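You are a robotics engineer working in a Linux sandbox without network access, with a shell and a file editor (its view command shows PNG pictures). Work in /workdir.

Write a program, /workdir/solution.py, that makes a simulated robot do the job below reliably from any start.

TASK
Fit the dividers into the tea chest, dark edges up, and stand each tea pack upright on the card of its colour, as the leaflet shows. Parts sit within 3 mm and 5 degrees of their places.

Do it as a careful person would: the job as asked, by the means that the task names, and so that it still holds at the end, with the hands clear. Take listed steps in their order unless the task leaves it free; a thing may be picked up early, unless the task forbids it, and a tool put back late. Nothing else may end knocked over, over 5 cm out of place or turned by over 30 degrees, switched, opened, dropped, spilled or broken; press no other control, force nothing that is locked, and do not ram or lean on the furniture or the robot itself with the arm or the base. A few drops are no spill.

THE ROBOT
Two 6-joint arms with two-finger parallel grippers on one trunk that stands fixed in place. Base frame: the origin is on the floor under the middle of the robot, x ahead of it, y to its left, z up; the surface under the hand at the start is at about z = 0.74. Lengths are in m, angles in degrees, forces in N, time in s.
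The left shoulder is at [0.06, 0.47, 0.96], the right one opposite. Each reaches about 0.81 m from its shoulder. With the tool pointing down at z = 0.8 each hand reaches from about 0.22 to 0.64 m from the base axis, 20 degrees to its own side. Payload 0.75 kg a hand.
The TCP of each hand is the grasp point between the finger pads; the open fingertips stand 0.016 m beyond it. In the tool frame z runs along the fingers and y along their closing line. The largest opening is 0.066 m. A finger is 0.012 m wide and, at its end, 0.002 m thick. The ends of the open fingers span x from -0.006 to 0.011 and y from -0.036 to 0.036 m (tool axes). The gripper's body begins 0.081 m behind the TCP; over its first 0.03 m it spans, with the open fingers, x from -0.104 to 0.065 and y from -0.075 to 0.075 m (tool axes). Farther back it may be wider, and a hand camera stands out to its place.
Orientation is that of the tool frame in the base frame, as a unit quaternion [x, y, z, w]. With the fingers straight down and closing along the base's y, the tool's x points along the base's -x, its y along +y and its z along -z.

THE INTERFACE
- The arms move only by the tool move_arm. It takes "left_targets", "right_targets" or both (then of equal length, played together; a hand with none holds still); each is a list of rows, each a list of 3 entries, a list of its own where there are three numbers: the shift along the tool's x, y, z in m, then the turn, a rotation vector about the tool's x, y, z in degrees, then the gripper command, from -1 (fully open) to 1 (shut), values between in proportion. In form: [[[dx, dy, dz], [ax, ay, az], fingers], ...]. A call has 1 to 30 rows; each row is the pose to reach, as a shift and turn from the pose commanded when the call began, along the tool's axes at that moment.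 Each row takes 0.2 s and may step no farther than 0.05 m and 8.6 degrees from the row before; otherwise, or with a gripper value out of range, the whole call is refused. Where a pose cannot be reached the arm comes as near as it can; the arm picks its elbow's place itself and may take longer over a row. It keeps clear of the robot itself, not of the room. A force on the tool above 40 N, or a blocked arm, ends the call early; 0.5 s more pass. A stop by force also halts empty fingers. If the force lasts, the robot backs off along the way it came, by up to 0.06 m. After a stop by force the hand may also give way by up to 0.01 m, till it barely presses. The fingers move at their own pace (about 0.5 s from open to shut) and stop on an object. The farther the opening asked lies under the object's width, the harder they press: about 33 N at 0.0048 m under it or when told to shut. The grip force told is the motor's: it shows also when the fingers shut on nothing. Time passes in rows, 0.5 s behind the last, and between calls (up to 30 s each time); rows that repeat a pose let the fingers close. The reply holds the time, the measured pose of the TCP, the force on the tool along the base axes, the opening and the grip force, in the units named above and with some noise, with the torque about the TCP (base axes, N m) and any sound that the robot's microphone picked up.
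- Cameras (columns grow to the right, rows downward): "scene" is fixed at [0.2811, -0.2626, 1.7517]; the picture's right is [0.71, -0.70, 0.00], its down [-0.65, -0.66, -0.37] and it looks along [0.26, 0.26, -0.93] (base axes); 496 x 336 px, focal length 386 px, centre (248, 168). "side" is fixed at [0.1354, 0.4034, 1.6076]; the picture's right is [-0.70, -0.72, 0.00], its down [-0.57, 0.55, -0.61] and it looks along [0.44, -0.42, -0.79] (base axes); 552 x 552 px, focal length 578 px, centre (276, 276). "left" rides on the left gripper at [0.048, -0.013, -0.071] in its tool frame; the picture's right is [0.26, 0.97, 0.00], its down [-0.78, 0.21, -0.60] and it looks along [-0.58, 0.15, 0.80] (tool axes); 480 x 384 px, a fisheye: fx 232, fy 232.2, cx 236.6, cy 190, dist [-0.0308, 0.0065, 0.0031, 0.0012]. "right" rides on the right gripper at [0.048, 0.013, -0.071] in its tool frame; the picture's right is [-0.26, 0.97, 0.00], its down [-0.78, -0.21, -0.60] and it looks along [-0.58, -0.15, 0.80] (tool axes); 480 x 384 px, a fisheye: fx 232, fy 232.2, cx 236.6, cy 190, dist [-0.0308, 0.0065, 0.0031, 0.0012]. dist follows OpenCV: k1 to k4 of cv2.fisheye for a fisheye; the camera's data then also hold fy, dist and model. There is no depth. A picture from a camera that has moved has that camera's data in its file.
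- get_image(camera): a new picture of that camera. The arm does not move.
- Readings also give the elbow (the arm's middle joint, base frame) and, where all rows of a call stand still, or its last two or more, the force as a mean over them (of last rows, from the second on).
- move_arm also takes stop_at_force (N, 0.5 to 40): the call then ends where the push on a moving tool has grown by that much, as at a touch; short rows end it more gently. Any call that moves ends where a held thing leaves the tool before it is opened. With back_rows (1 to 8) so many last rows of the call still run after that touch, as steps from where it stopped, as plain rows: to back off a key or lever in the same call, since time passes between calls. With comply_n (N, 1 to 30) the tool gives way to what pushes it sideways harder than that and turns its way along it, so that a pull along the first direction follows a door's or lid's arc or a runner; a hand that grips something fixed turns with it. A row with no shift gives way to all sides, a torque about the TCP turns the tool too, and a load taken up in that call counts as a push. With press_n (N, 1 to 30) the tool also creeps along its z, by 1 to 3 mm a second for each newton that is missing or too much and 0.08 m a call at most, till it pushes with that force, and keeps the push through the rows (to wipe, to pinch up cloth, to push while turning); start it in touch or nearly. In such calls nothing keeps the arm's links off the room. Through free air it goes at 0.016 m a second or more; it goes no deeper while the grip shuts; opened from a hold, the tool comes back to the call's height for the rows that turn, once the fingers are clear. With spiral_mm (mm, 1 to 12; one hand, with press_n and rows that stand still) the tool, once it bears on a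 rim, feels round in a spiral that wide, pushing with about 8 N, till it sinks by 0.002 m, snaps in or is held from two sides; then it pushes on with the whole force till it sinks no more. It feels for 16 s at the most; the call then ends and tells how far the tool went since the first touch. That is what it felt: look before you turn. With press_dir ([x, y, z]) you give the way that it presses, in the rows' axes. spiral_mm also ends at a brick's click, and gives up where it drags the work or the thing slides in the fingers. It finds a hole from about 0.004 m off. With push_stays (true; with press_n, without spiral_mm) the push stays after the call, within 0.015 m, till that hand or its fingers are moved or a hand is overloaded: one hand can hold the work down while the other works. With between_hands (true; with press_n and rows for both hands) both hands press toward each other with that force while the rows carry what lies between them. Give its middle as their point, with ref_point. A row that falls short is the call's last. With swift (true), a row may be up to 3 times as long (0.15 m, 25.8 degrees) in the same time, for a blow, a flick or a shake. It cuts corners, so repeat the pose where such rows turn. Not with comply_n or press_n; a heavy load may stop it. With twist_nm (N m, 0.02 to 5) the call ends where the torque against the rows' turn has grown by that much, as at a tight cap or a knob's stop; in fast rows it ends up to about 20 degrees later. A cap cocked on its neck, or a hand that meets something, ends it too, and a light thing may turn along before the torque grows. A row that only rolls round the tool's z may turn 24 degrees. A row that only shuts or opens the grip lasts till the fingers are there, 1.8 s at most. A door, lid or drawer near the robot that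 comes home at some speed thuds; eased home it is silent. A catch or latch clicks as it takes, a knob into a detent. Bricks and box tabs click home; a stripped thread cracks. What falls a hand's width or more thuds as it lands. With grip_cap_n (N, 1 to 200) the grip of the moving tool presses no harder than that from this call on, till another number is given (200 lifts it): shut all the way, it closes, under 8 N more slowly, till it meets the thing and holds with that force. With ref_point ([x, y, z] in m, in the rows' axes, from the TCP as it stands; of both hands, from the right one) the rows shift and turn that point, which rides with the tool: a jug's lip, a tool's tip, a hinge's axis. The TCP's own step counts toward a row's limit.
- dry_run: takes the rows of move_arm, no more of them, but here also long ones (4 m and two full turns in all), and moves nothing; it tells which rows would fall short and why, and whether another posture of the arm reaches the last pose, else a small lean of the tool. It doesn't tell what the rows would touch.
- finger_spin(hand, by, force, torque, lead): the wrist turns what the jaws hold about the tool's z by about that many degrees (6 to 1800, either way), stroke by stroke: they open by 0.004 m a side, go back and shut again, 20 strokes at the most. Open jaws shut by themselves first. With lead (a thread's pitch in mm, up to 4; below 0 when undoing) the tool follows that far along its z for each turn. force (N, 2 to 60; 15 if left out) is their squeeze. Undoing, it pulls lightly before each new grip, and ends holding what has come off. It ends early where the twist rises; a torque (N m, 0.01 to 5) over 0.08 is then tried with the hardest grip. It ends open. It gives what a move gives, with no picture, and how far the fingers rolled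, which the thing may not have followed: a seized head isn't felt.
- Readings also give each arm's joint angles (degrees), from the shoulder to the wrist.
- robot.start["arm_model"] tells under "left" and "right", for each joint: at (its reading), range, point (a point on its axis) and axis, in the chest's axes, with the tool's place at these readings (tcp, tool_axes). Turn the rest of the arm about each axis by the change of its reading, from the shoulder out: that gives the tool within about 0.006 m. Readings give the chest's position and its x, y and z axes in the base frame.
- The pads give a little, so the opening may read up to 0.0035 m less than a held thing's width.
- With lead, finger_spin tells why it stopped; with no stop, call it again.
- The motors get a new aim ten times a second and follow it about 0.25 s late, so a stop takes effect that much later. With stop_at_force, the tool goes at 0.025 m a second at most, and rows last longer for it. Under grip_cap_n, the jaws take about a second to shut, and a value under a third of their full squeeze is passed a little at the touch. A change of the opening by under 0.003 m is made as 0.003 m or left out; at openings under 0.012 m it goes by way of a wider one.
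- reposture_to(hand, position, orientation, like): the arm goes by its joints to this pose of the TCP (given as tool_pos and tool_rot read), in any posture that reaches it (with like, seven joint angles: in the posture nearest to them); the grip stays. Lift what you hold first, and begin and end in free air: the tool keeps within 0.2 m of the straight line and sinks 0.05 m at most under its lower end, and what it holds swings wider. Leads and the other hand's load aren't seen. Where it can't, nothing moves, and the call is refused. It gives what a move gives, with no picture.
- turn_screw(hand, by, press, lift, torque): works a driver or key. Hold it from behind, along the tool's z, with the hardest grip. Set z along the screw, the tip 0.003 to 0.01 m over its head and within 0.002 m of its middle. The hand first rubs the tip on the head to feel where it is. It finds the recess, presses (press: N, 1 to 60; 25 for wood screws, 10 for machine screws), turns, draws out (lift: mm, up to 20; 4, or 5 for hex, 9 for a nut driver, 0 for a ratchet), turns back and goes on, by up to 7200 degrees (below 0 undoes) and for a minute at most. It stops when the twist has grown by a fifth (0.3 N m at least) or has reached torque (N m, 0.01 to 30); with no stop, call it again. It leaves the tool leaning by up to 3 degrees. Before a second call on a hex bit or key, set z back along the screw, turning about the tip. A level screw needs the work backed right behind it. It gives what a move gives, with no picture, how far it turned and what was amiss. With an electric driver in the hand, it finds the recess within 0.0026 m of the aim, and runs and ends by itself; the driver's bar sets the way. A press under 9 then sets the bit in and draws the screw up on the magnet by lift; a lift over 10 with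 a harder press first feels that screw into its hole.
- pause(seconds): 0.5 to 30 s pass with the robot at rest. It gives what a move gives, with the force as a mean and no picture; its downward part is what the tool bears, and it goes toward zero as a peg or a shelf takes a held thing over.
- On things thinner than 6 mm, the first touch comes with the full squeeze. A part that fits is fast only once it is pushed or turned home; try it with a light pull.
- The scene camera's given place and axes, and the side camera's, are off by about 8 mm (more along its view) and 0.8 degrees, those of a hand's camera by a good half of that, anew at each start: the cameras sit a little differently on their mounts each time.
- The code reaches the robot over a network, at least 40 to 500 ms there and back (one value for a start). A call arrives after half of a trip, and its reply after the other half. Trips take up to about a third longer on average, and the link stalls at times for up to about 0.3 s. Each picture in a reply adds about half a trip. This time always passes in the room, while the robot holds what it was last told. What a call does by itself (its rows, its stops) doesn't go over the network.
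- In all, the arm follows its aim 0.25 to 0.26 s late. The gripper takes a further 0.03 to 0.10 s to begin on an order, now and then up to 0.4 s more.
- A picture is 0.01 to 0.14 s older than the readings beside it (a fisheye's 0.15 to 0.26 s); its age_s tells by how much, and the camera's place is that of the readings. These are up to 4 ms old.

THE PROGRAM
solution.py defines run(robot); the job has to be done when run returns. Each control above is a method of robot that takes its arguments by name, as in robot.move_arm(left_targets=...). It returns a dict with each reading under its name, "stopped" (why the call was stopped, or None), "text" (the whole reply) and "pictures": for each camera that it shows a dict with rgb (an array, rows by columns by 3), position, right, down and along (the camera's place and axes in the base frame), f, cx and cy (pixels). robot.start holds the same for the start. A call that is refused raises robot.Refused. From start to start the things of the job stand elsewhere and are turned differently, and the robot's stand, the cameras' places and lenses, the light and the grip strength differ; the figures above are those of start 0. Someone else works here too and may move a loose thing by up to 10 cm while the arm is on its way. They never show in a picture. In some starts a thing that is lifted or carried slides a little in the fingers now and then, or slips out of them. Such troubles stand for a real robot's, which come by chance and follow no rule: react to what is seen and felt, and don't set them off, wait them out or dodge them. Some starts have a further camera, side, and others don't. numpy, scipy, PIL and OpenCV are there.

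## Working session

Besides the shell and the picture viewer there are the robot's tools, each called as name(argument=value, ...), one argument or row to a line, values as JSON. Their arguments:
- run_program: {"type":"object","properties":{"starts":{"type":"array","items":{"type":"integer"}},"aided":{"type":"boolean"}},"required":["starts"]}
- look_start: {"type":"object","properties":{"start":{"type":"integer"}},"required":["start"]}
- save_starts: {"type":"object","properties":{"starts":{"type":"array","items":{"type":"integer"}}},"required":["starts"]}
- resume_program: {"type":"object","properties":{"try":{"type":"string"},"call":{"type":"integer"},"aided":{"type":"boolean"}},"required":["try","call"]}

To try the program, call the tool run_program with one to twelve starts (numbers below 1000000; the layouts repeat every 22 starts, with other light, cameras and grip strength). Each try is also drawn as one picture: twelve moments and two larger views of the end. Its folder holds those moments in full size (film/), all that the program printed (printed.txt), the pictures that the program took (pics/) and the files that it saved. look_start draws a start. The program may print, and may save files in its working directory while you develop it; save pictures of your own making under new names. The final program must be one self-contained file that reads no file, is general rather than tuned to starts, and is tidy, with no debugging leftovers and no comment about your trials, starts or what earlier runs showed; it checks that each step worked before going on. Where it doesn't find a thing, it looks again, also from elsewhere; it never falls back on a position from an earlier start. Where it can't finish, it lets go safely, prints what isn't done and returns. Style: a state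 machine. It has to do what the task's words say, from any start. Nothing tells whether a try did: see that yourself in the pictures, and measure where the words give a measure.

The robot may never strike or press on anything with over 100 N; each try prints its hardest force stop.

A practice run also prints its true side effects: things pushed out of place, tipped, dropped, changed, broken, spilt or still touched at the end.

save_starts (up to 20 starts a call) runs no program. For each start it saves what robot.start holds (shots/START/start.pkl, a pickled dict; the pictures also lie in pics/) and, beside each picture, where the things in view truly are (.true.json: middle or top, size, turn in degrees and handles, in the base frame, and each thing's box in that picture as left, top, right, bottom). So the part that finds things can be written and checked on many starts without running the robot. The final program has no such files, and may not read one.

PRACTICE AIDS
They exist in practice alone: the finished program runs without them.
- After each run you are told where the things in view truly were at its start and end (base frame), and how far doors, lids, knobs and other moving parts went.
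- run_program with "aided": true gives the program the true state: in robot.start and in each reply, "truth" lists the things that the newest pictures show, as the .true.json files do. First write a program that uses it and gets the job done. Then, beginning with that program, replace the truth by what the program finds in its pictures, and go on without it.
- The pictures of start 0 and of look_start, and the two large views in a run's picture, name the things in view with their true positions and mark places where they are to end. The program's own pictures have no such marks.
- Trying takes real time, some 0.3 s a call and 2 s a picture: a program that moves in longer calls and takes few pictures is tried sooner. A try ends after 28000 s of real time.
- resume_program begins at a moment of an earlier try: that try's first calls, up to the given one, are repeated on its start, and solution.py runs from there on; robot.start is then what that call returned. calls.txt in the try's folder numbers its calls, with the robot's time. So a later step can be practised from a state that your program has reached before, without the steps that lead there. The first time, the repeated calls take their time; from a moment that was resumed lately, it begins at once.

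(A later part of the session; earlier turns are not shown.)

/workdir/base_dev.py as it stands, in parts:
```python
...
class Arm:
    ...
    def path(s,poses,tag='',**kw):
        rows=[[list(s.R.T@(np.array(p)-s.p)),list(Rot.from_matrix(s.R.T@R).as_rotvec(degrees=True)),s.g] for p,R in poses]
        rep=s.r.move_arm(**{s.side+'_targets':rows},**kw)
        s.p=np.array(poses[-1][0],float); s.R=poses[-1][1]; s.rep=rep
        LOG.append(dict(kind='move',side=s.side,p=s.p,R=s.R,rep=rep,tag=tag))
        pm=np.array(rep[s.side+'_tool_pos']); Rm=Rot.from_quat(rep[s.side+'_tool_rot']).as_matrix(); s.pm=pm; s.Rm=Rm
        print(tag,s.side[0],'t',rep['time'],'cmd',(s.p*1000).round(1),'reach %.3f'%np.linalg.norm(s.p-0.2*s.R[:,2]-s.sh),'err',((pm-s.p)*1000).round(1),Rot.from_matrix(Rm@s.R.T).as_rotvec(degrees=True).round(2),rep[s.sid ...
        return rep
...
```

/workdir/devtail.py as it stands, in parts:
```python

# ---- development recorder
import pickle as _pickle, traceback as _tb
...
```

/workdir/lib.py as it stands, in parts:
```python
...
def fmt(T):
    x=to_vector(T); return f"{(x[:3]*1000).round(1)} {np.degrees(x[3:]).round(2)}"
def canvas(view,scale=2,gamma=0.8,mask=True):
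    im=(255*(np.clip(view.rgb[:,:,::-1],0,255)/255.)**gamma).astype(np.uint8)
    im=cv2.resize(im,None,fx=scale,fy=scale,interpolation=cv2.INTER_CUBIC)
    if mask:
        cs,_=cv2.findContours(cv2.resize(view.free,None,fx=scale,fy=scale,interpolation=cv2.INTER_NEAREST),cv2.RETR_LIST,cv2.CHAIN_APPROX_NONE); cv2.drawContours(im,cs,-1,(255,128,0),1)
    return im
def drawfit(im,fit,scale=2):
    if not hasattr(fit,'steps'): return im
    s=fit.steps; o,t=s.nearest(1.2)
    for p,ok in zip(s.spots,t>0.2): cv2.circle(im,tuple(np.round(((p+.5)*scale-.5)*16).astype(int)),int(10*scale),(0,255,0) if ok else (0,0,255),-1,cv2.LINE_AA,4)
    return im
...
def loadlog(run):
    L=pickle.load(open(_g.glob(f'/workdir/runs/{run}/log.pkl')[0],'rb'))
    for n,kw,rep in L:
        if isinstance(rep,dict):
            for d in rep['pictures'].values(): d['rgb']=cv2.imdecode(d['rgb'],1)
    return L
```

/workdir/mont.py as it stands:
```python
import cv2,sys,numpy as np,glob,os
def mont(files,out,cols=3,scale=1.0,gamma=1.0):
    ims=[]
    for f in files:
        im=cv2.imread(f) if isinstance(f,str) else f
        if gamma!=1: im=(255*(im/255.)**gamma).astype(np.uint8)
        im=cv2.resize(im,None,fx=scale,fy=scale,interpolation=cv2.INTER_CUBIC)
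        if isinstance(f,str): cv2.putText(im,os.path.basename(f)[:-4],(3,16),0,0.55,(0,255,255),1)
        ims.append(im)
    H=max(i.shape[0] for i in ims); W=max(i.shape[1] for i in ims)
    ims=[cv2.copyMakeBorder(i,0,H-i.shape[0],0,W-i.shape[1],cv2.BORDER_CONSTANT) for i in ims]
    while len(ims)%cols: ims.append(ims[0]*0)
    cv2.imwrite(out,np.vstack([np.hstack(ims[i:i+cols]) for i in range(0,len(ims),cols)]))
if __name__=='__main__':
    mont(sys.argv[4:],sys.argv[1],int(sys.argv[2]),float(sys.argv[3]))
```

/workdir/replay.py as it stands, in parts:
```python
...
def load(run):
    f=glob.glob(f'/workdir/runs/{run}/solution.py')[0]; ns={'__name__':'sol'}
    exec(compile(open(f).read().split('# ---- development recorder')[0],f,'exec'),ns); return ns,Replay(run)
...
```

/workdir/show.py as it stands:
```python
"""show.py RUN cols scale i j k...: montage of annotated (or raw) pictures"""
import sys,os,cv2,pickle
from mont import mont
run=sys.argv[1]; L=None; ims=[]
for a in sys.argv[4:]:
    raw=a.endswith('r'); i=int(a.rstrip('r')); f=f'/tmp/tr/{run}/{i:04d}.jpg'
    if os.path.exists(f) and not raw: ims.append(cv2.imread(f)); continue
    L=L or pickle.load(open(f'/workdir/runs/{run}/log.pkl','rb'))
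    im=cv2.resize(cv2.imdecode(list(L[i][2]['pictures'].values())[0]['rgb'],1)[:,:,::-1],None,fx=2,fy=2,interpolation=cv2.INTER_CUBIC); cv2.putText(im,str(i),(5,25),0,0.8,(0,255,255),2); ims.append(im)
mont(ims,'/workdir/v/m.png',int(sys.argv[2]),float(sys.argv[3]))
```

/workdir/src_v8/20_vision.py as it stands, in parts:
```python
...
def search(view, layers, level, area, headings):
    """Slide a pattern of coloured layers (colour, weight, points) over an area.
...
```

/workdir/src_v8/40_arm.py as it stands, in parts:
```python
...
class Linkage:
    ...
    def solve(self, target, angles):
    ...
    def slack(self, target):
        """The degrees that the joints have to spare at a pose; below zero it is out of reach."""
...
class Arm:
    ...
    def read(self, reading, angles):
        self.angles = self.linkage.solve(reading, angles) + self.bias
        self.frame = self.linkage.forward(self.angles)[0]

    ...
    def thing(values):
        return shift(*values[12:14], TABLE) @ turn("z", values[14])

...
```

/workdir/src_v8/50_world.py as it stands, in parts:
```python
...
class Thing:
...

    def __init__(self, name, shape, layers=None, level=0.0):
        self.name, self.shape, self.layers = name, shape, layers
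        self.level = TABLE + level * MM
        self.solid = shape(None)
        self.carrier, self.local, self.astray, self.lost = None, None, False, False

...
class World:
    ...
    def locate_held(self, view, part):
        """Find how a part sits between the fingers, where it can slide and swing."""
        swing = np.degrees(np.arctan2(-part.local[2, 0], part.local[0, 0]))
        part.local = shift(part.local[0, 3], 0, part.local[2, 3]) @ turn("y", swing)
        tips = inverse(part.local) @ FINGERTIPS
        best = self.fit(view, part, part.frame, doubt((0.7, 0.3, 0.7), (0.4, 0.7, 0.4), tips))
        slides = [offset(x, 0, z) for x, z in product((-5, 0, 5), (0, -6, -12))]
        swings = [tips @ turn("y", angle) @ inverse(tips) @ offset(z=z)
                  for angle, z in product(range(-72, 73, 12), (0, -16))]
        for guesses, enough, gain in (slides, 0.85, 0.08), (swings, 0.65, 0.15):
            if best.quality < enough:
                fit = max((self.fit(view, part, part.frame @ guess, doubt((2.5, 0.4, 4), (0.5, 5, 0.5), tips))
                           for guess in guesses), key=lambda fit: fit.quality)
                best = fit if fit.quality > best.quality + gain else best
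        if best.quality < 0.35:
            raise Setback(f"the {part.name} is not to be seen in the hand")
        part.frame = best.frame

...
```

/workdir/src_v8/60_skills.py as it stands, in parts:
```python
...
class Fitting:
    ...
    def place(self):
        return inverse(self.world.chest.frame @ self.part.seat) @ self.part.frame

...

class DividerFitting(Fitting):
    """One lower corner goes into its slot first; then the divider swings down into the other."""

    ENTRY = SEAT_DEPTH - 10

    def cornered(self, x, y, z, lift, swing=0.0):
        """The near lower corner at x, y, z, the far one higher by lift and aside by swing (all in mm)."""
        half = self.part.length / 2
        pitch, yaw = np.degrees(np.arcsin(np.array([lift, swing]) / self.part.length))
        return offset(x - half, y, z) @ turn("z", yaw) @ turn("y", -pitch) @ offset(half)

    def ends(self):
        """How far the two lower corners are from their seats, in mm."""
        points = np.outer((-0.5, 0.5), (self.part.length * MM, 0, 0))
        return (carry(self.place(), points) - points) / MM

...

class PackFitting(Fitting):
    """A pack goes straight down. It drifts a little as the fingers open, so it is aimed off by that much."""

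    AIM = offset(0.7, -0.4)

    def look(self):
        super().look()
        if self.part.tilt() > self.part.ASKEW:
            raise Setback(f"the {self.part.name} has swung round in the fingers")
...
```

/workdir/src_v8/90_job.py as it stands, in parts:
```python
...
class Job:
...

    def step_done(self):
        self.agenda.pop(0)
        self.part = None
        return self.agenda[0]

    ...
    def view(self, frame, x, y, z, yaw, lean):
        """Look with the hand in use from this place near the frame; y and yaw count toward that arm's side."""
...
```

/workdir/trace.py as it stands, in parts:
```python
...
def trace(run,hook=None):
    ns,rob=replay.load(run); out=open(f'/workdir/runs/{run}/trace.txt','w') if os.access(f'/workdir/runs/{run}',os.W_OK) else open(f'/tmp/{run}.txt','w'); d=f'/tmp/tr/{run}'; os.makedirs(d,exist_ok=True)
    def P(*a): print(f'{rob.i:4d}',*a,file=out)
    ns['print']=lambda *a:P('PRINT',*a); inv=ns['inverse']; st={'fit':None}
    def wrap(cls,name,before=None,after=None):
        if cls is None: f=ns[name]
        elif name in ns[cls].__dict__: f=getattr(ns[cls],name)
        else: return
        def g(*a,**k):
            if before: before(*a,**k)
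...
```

View /workdir/v/m.png

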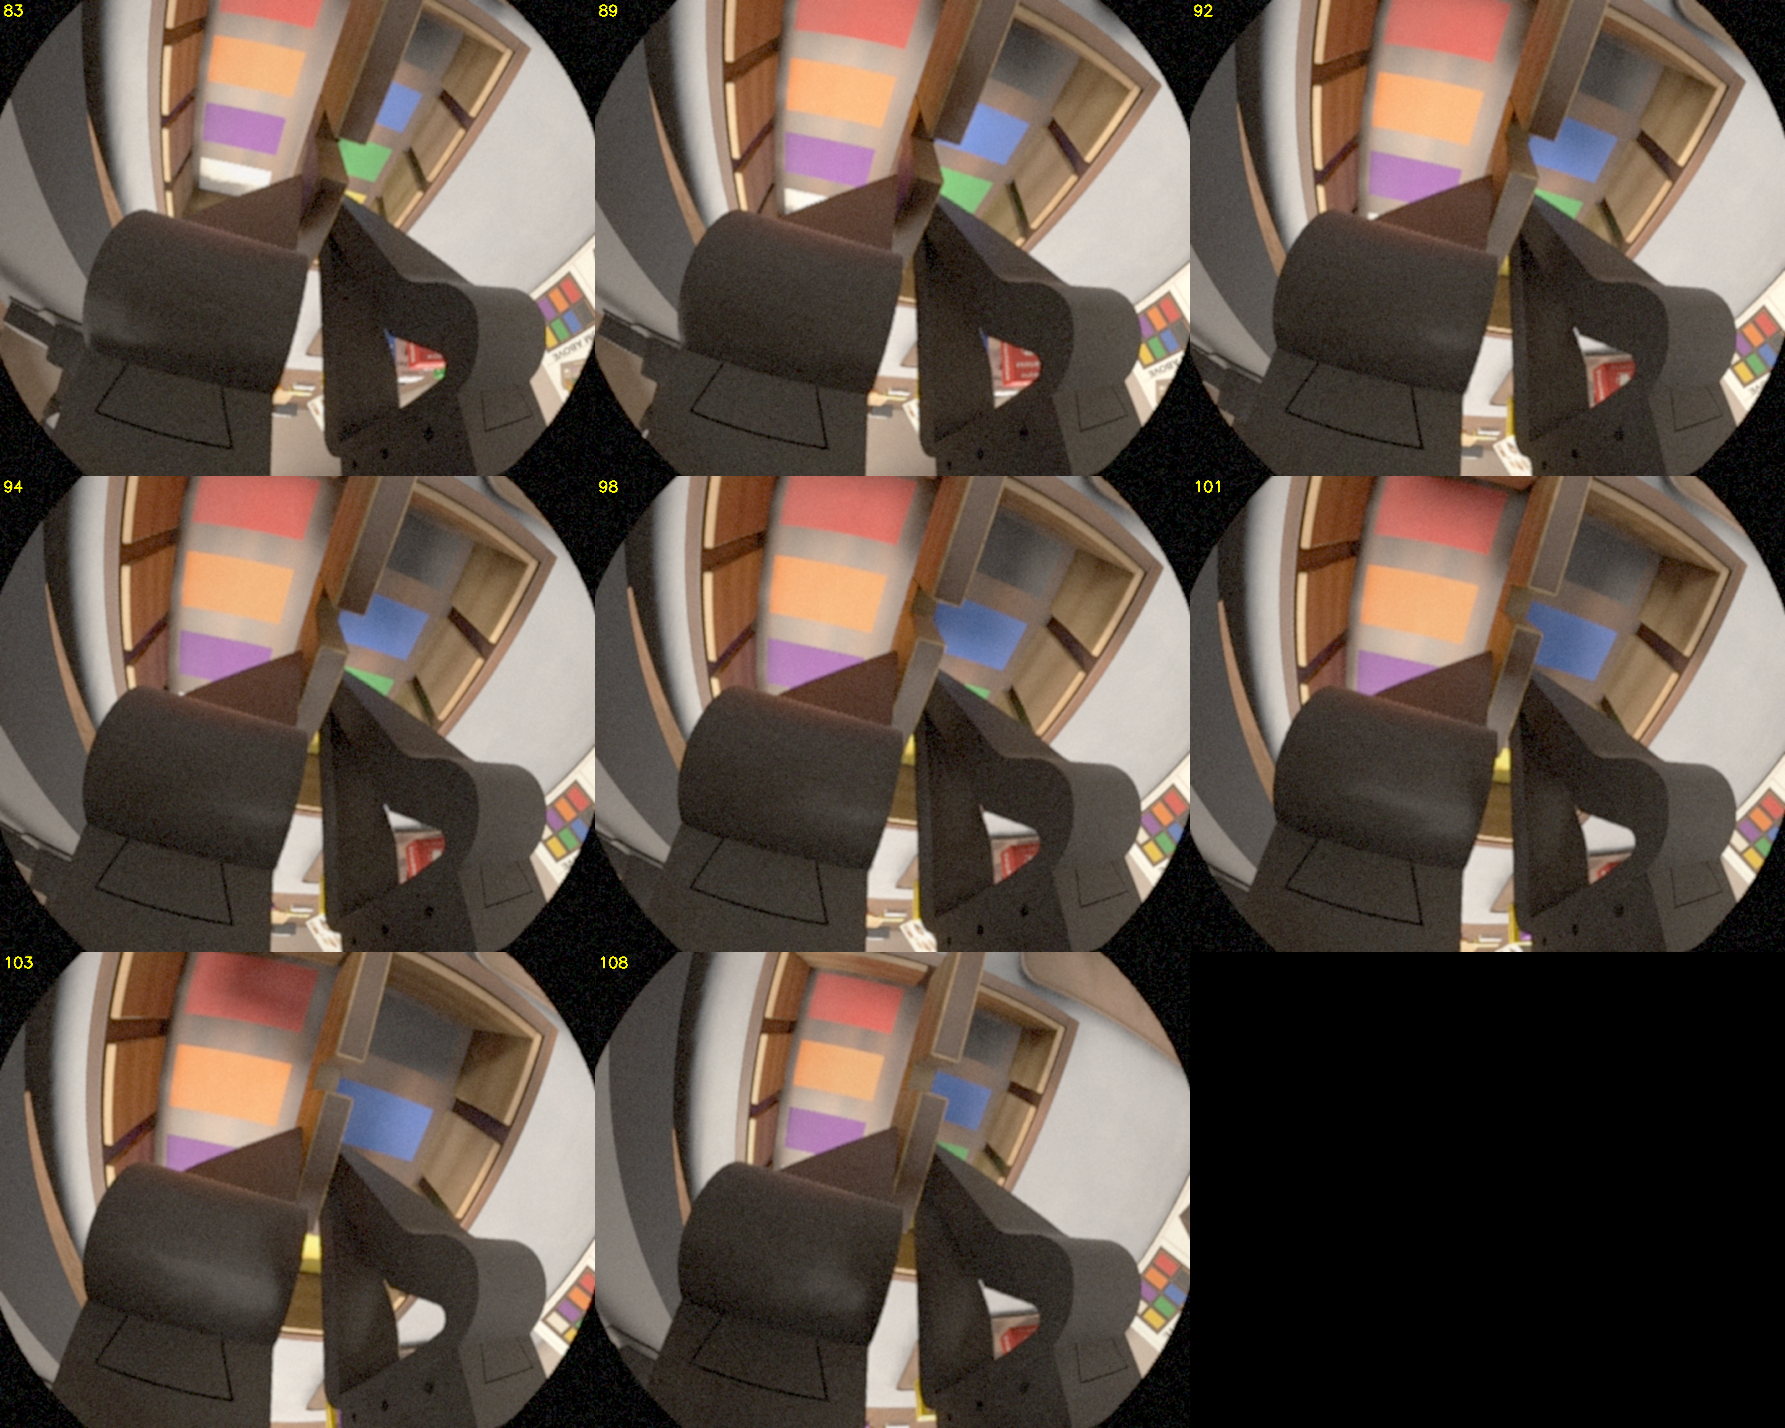

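```bash
cd /workdir && cat > picreplay.py <<'E'
"""picreplay.py RUN [program]: feed a try's saved pictures through the (dev) program; motions are taken as exact"""
import sys,os,pickle,glob,json,cv2,numpy as np,lib,traceback
from lib import fmt
run=sys.argv[1]; start=run.split('start')[1]
src=open(sys.argv[2]).read() if len(sys.argv)>2 else ''.join(open(f).read() for f in sorted(glob.glob('src_v8/[1-9]*.py')))
ns={}; exec(src.split('# ---- development recorder')[0],ns); inv=ns['inverse']
files=[f for f in sorted(glob.glob(f'runs/{run}/pics/*.png')) if '/000_' not in f]; cur={'n':0}
d=f'/tmp/tr/{run}'; os.makedirs(d,exist_ok=True)
class Done(BaseException): pass
def P(*a): print(f"{cur['n']:4d}",*a)
ns['print']=lambda *a:P('PRINT',*a)
class Rob:
    class Refused(Exception): pass
    start=pickle.load(open(f'shots/{start}/start.pkl','rb'))
    def get_image(s,camera):
        if not files or camera not in files[0]: raise Done()
        f=files.pop(0); cur['n']=int(os.path.basename(f)[:3]); j=json.load(open(f[:-3]+'json')); j['rgb']=cv2.imread(f)[:,:,::-1]
        return {'pictures':{camera:j}}
A=ns['Arm']
def move(s,*t,**k):
    for x in t:
        if x is not s.frame and s.linkage.slack(x)<0: raise ns['Setback']('no reach')
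    s.frame=t[-1]; s.angles=s.linkage.solve(t[-1],s.linkage.zero)
    if s.opening: s.width=s.opening
def grip(s,o,force=None):
    s.opening=o; s.width=o
def shut(arm,thing,width,force): arm.opening=0; arm.width=width-1.1
A.move=move; A.grip=grip; A.swing=lambda s,t:move(s,t); ns['shut']=shut
def wrap(cls,name,before=None,after=None):
    f=getattr(ns[cls],name)
    def g(*a,**k):
        if before: before(*a,**k)
        r=f(*a,**k)
        if after: after(r,*a,**k)
        return r
    g.__name__=name; setattr(ns[cls],name,g)
def afit(f,w,view,thing,frame,cov,*a,**k):
    if not hasattr(view,'fits'): view.fits=[]; view.i=cur['n']
    view.fits.append((thing,f)); cur['view']=view
wrap('World','fit',after=afit)
def chosen(thing): return next((f for t,f in cur['view'].fits if t is thing and np.allclose(f.frame,thing.frame,atol=1e-7)),None)
def alook(r,F,*a):
    fs=[chosen(F.part),chosen(F.world.chest)]
    P('   SEEN',F.ends().ravel().round(1) if hasattr(F,'ends') else '',fmt(F.place()),'q',[f and round(float(f.quality),2) for f in fs],'tips',fmt(inv(F.part.local)@ns['FINGERTIPS']@ns['DOWN']))
    im=lib.canvas(cur['view'],2,gamma=0.6,mask=False)
    for f in fs: lib.drawfit(im,f)
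    cv2.putText(im,str(cur['n']),(5,25),0,0.8,(0,255,255),2); cv2.imwrite(f"{d}/{cur['n']:04d}.jpg",im,[1,95])
wrap('Fitting','look',after=alook)
wrap('Fitting','__init__',after=lambda r,F,*a:P('   HELD tips',fmt(inv(F.part.local)@ns['FINGERTIPS']@ns['DOWN'])))
wrap('Part','error',after=lambda r,p:P('   CHECK',p.name,'%.1f'%r,fmt(inv(p.seat)@p.local)))
for cls in('DividerFitting','PackFitting'):
    for n,f in list(ns[cls].__dict__.items()):
        if callable(f) and n not in('cornered','ends','look'): wrap(cls,n,before=lambda *a,n=n,**k:P('  >',n))
for n,f in list(ns['Job'].__dict__.items()):
    if callable(f) and f.__code__.co_argcount==1 and n not in('run','step_done','holding'): wrap('Job',n,before=lambda j,n=n:P('STATE',n,j.part and j.part.name))
if len(sys.argv)>3:
    def stop(*a): raise Done()
    wrap('Job',sys.argv[3],before=stop)
try: ns['run'](Rob())
except Done: pass
E
cat src_v8/[1-9]*.py > /tmp/v8.py; python3 picreplay.py 049_start146 /tmp/v8.py 2>&1 | cut -c1-220
```

```text
   0 STATE survey None
   3 STATE calibrate None
  43 STATE bring_tray None
  43 STATE bring_chest None
  64 STATE fit_long_divider None
  64 STATE pick_part long divider
  74 STATE fit_part long divider
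  74    HELD tips [-24.   0.  22.] [-0. -5. -0.]
  74   > run
  83    SEEN [ 9.1 -0.6 68.2  6.8 -1.9 97.9] [ 7.9 -1.2 83. ] [ 0.31 -8.95 -0.37] q [0.59, 0.94] tips [-24.1  -0.   21.7] [-0.14 -5.45  0.1 ]
  83   > enter_near_slot
  89    SEEN [ 1.9 -0.8 36.5 -0.8 -2.  68.6] [ 0.6 -1.4 52.6] [ 0.1  -9.68 -0.37] q [0.63, 0.93] tips [-24.   -0.   21.5] [-0.26 -5.63 -0.02]
  89   > enter_far_slot
  92    SEEN [-0.2  0.3 39.7 -0.2  1.5 44.1] [-0.2  0.9 41.9] [-0.13 -1.32  0.37] q [0.63, 0.89] tips [-23.6  -0.   22.3] [-0.26 -5.21 -0.36]
  94    SEEN [-0.6  0.3 37.7 -0.7  0.1 42. ] [-0.6  0.2 39.9] [ 0.07 -1.29 -0.08] q [0.67, 0.9] tips [-23.5  -0.   22.8] [-0.3  -5.   -0.42]
  94   > finish
  98    SEEN [ 1.5  0.4 23.3  0.4  1.4 43.7] [ 1.   0.9 33.5] [ 0.11 -6.15  0.31] q [0.64, 0.91] tips [-24.   -0.2  22.4] [-0.19  0.45 -0.18]
 101    SEEN [ 0.6  0.2 22.3 -0.2  2.7 40.1] [ 0.2  1.4 31.2] [ 0.24 -5.35  0.75] q [0.76, 0.89] tips [-23.5  -0.2  22.9] [-0.13  5.44 -0.34]
 103    SEEN [ 9.6  0.2 11.   6.2 -2.2 46.9] [ 7.9 -1.  29. ] [  0.16 -10.82  -0.72] q [0.75, 0.91] tips [-25.4  -0.3  23. ] [-0.23 15.73  0.05]
 103 PRINT fit_part: no reach
 103 STATE back_off long divider
 103 STATE get_bearings long divider
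 103 STATE fit_part long divider
 103    HELD tips [-25.4  -0.3  23. ] [-0.23 15.73  0.05]
 103   > run
 108    SEEN [ 10.9   0.5  67.8   7.1  -0.1 105.5] [ 9.   0.2 86.6] [  0.03 -11.37  -0.17] q [0.77, 0.92] tips [-26.2  -0.1  21.2] [-0.39 17.36  0.2 ]
 108 PRINT fit_part: no reach
 108 STATE back_off long divider
 108 STATE get_bearings long divider
 108 STATE fit_part long divider
 108    HELD tips [-26.2  -0.1  21.2] [-0.39 17.36  0.2 ]
 108   > run
 108 PRINT fit_part: no reach
 108 STATE back_off long divider
 108 STATE get_bearings long divider
 108 STATE fit_part long divider
 108    HELD tips [-26.2  -0.1  21.2] [-0.39 17.36  0.2 ]
 108   > run
 108 PRINT fit_part: no reach
 108 STATE give_up long divider
 108 STATE return_tray None
 108 STATE return_chest None
 128 STATE push_chest None
 128 STATE return_chest None
 136 STATE finish None
 136 STATE report None
 136 PRINT Not done: the long divider is not in its place.
 136 PRINT Not done: the middle divider is not in its place.
 136 PRINT Not done: the right divider is not in its place.
 136 PRINT Not done: the left divider is not in its place.
 136 PRINT Not done: the black pack is not in its place.
 136 PRINT Not done: the blue pack is not in its place.
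 136 PRINT Not done: the green pack is not in its place.
 136 PRINT Not done: the yellow pack is not in its place.
 136 PRINT Not done: the red pack is not in its place.
 136 PRINT Not done: the orange pack is not in its place.
 136 PRINT Not done: the purple pack is not in its place.
 136 PRINT Not done: the white pack is not in its place.
```

save_starts(
  starts=[136,137,138,139,140,141,142,143,144,145,147],
)

```text
shots/136: start.pkl, pics/000_scene.true.json, pics/000_right.true.json, pics/000_left.true.json, pics/000_side.true.json
shots/137: start.pkl, pics/000_scene.true.json, pics/000_right.true.json, pics/000_left.true.json, pics/000_side.true.json
shots/138: start.pkl, pics/000_scene.true.json, pics/000_right.true.json, pics/000_left.true.json, pics/000_side.true.json
shots/139: start.pkl, pics/000_scene.true.json, pics/000_right.true.json, pics/000_left.true.json, pics/000_side.true.json
shots/140: start.pkl, pics/000_scene.true.json, pics/000_right.true.json, pics/000_left.true.json, pics/000_side.true.json
shots/141: start.pkl, pics/000_scene.true.json, pics/000_right.true.json, pics/000_left.true.json, pics/000_side.true.json
shots/142: start.pkl, pics/000_scene.true.json, pics/000_right.true.json, pics/000_left.true.json, pics/000_side.true.json
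shots/143: start.pkl, pics/000_scene.true.json, pics/000_right.true.json, pics/000_left.true.json, pics/000_side.true.json
shots/144: start.pkl, pics/000_scene.true.json, pics/000_right.true.json, pics/000_left.true.json, pics/000_side.true.json
shots/145: start.pkl, pics/000_scene.true.json, pics/000_right.true.json, pics/000_left.true.json, pics/000_side.true.json
shots/147: start.pkl, pics/000_scene.true.json, pics/000_right.true.json, pics/000_left.true.json, pics/000_side.true.json
```

```bash
cd /workdir && for s in 136 137 138 139 140 141 142 143 144 145 147; do echo $s; done | OMP_NUM_THREADS=1 OPENBLAS_NUM_THREADS=1 xargs -P2 -I{} sh -c 'python3 picreplay.py 049_start{} /tmp/v8.py return_tray > /tmp/pr{}.txt 2>&1'; sed -n '/fit_part right/,$p' /tmp/pr144.txt | cut -c1-190; python3 show.py 049_start146 2 0.8 92 94 98 103
```

```text
 169 STATE fit_part right divider
 169    HELD tips [-23.3   0.1  22.7] [ -0.51 -19.67  -0.13]
 169   > run
 173    SEEN [ 7.8  0.3 59.7  4.4 -0.3 91.8] [ 6.1 -0.  75.7] [ -0.19 -11.95  -0.25] q [0.6, 0.89] tips [-23.3  -0.1  21.9] [  0.17 -19.4   -0.02]
 173   > enter_near_slot
 180    SEEN [-3.9  1.4 38.2 -6.1  4.3 64. ] [-5.   2.9 51.1] [ 0.4  -9.58  1.11] q [0.66, 0.85] tips [-14.8  -0.   21.8] [ -0.38 -21.57  -0.34]
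 180   > enter_far_slot
 182    SEEN [-2.6 -1.9 38.1 -2.8 -1.9 45.1] [-2.7 -1.9 41.6] [-0.07 -2.62  0.01] q [0.56, 0.85] tips [-14.1   0.   21.8] [ -0.75 -20.19  -0.5 ]
 185    SEEN [-0.3 -0.5 35.5 -0.7 -1.4 47.4] [-0.5 -0.9 41.5] [-0.39 -4.39 -0.36] q [0.64, 0.84] tips [-16.3  -0.1  21.4] [ -0.55 -17.01  -0.48]
 188    SEEN [-0.4 -1.1 38.2 -0.6 -0.9 47.6] [-0.5 -1.  42.9] [-0.06 -3.45  0.1 ] q [0.71, 0.87] tips [-19.    0.   20.9] [ -0.69 -14.69  -0.45]
 188 PRINT fit_part: the right divider does not enter its second slot
 188 STATE back_off right divider
 188 STATE get_bearings right divider
 188 STATE fit_part right divider
 188    HELD tips [-19.    0.   20.9] [ -0.69 -14.69  -0.45]
 188   > run
 192    SEEN [14.6  1.9 61.8  9.9  0.1 99.7] [12.2  1.  80.7] [  0.45 -14.17  -0.63] q [0.7, 0.9] tips [-23.9   0.2  18.9] [ -0.6  -12.17  -0.14]
 192   > enter_near_slot
 198    SEEN [ 3.1 -0.1 35.  -0.9 -0.8 69.9] [ 1.1 -0.5 52.4] [ -0.32 -13.    -0.29] q [0.67, 0.88] tips [-24.1   0.2  19. ] [ -0.52 -11.93  -0.  ]
 198   > enter_far_slot
 201    SEEN [ 0.9 -0.7 38.1  0.8 -0.8 41.1] [ 0.8 -0.7 39.6] [ 0.29 -1.08 -0.04] q [0.67, 0.94] tips [-23.9   0.2  19.4] [ -0.7  -12.25   0.05]
 201   > finish
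 204    SEEN [ 0.5 -0.8  1.6  0.5 -0.9  2.7] [ 0.5 -0.9  2.2] [ 0.14 -0.4  -0.06] q [0.61, 0.88] tips [-23.7   0.2  19.8] [ -0.61 -12.18  -0.05]
 207    SEEN [ 0.5 -0.7  1.3  0.5 -1.1  2.4] [ 0.5 -0.9  1.9] [-0.31 -0.4  -0.14] q [0.61, 0.87] tips [-23.7   0.2  20.1] [ -0.76 -12.22  -0.21]
 207 STATE check_part right divider
 213    CHECK right divider 0.3 [-0.1 -0.2 -0.3] [-0.19  0.23 -0.12]
 213 STATE fit_short_dividers right divider
 213 STATE pick_part left divider
 219 STATE fit_part left divider
 219    HELD tips [-22.9   0.8  20.9] [-0.11 -4.53 -0.46]
 219   > run
 224    SEEN [10.3  5.4 61.5  7.   4.7 93.7] [ 8.6  5.  77.6] [  0.57 -11.97  -0.19] q [0.6, 0.86] tips [-23.   -0.   20.1] [ 0.05 -4.45 -0.2 ]
 224   > enter_near_slot
 228    SEEN [ 2.8 -0.5 35.2 -0.8 -2.  68.1] [ 1.  -1.2 51.7] [  0.25 -12.27  -0.53] q [0.7, 0.87] tips [-23.2  -0.   20. ] [-0.15 -4.11  0.05]
 228   > enter_far_slot
 231    SEEN [-0.1 -0.  34.9 -0.1 -0.5 36.3] [-0.1 -0.3 35.6] [ 0.15 -0.53 -0.18] q [0.71, 0.85] tips [-23.1   0.1  19.8] [-0.22 -4.3   0.  ]
 231   > finish
 234    SEEN [ 0.4 -0.8  0.7  0.4 -1.   0.5] [ 0.4 -0.9  0.6] [-0.02  0.08 -0.08] q [0.67, 0.88] tips [-22.9   0.1  19.8] [-0.31 -4.49 -0.23]
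 234 STATE check_part left divider
 239    CHECK left divider 0.6 [ 0.   0.4 -0.3] [-0.01  0.27  0.2 ]
 239 STATE fit_short_dividers left divider
```

View /workdir/v/m.png

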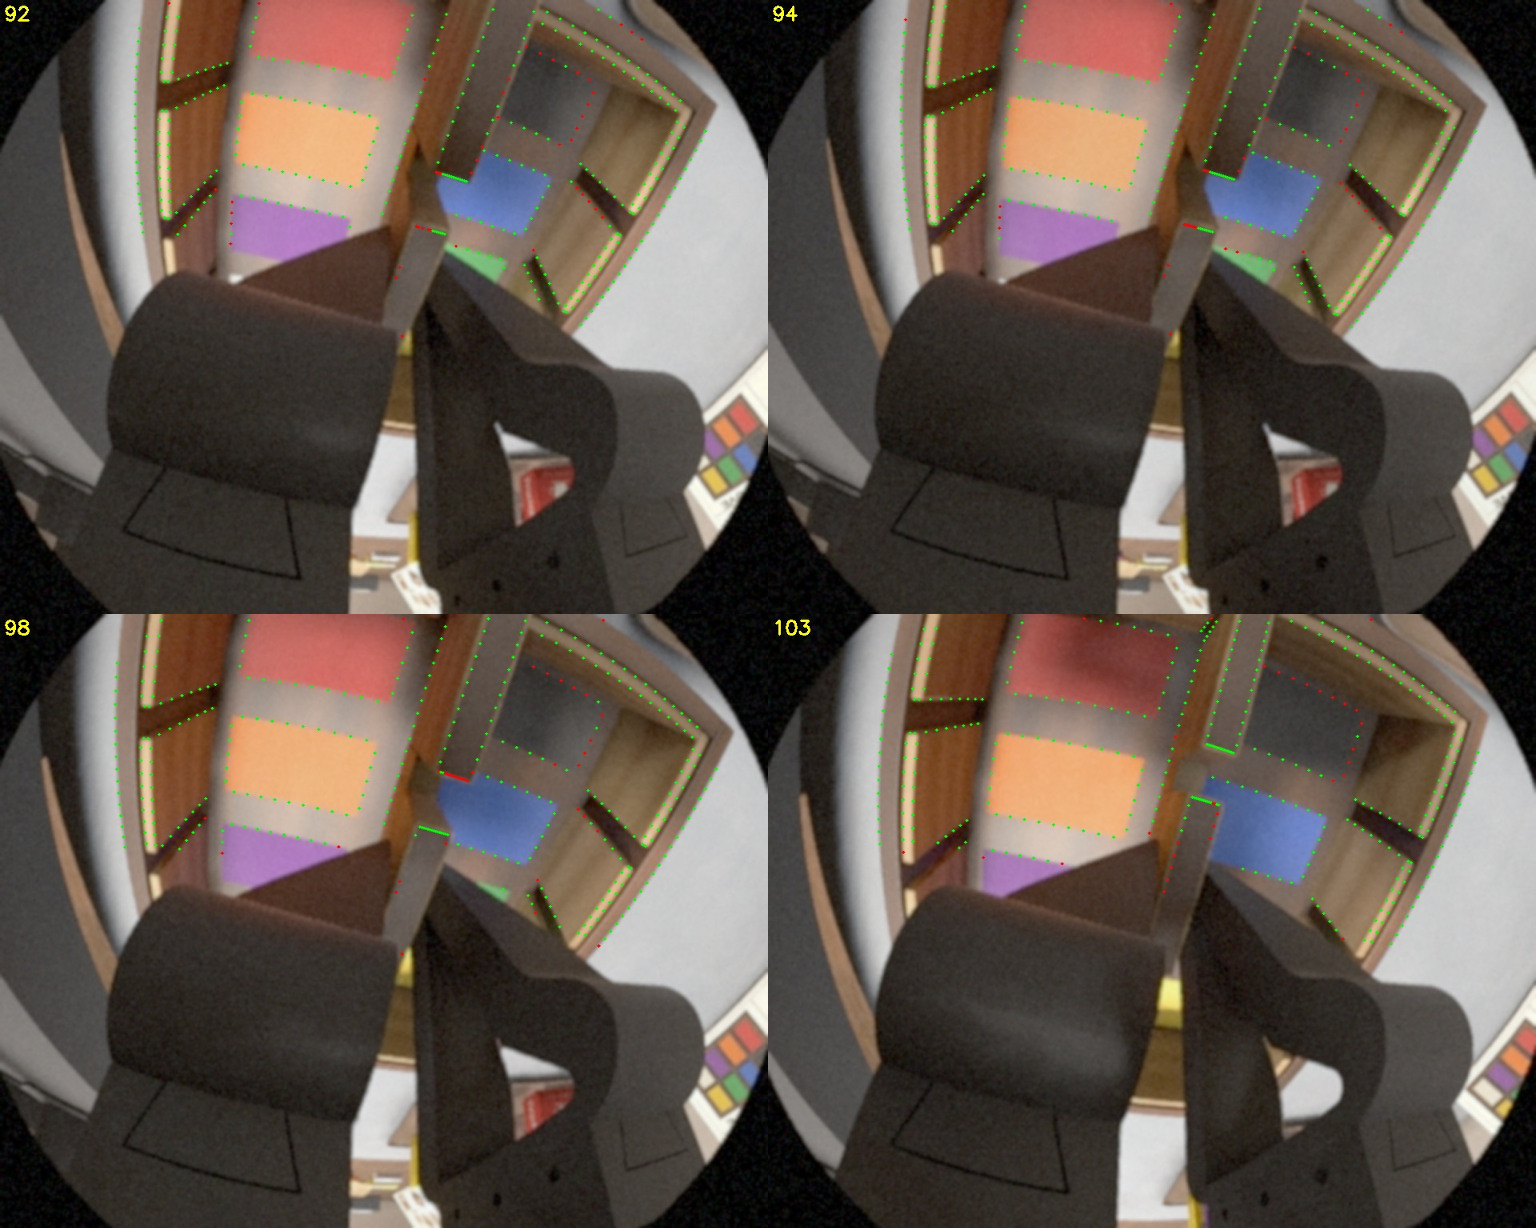

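```bash
cd /workdir && cat > farstats.py <<'E'
import re,sys,glob,numpy as np
np.set_printoptions(suppress=True,precision=1,linewidth=220)
rows=[]
for f in sys.argv[1:]:
    st=None; cur=None
    for l in open(f):
        m=re.search(r'STATE fit_part (\w+) divider',l)
        if m: cur={'f':f,'n':m[1],'run':[],'enter_near_slot':[],'enter_far_slot':[],'finish':[]}; rows.append(cur)
        elif 'STATE' in l: cur=None
        m=re.search(r'> (\w+)',l)
        if m: st=m[1]
        m=re.search(r'SEEN \[([^\]]*)\]',l)
        if m and cur and st in cur: cur[st].append(np.array(m[1].split(),float))
ok=[r for r in rows if len(r['enter_far_slot'])==1 and r['finish'] and r['finish'][0][[2,5]].max()<12]
A=np.array([r['enter_far_slot'][0] for r in ok]); print(len(rows),'clean',len(ok)); print(np.percentile(A,[0,2,10,50,90,98,100],axis=0))
print('diff',np.percentile(A[:,5]-A[:,2],[0,2,10,50,90,98,100]))
for r in rows:
    if not any(r is o for o in ok):
        print(r['f'],r['n'])
        for k in('enter_near_slot','enter_far_slot','finish'): print('    ',k[:9],*r[k])
E
ls runs/*/trace.txt | cut -d/ -f2 | cut -c1-3 | uniq -c | tr '\n' ' '; python3 farstats.py /tmp/pr1*.txt
```

```text
      1 013       1 014       1 016       4 017       8 018       2 019      12 020      12 021       4 023       6 024      12 025       3 027       3 029       1 032       2 034       3 035       3 036       1 037      12 042      12 043      12 045       6 046       1 047       1 051 46 clean 42
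[[-20.2  -0.7 -39.7 -24.9  -0.8 -77.7]
 [ -5.   -0.7  19.3  -5.9  -0.7  14.3]
 [ -1.5  -0.7  34.8  -1.5  -0.6  36.9]
 [ -0.5   0.1  36.4  -0.5  -0.   39. ]
 [  0.3   0.7  38.3   0.2   0.7  40.9]
 [  0.9   0.8  38.7   0.8   0.7  41.6]
 [  1.    0.8  39.2   0.8   0.8  42.7]]
diff [-38.   -8.6   1.1   2.6   3.8   6.4   7.8]
/tmp/pr137.txt long
     enter_nea [ 0.6 -0.8 36.6 -2.  -1.2 67.7]
     enter_far [ 5.   0.2 36.8  4.9 -0.4 43.7] [ 4.2 -0.7 37.2  4.1 -1.1 42.2]
     finish [ 4.9 -0.1  2.3  4.9 -0.8  4.2] [ 4.4  0.3  1.8  4.4 -0.8  4.8]
/tmp/pr140.txt left
     enter_nea
     enter_far
     finish
/tmp/pr140.txt left
     enter_nea [180.9 384.1 219.3  35.4 341.3  70.6] [205.3 314.2 145.6  35.6 265.3  -0.7] [201.9 324.7   2.   23.5 171.7  -4.7]
     enter_far
     finish
/tmp/pr144.txt right
     enter_nea [-3.9  1.4 38.2 -6.1  4.3 64. ]
     enter_far [-2.6 -1.9 38.1 -2.8 -1.9 45.1] [-0.3 -0.5 35.5 -0.7 -1.4 47.4] [-0.4 -1.1 38.2 -0.6 -0.9 47.6]
     finish
```

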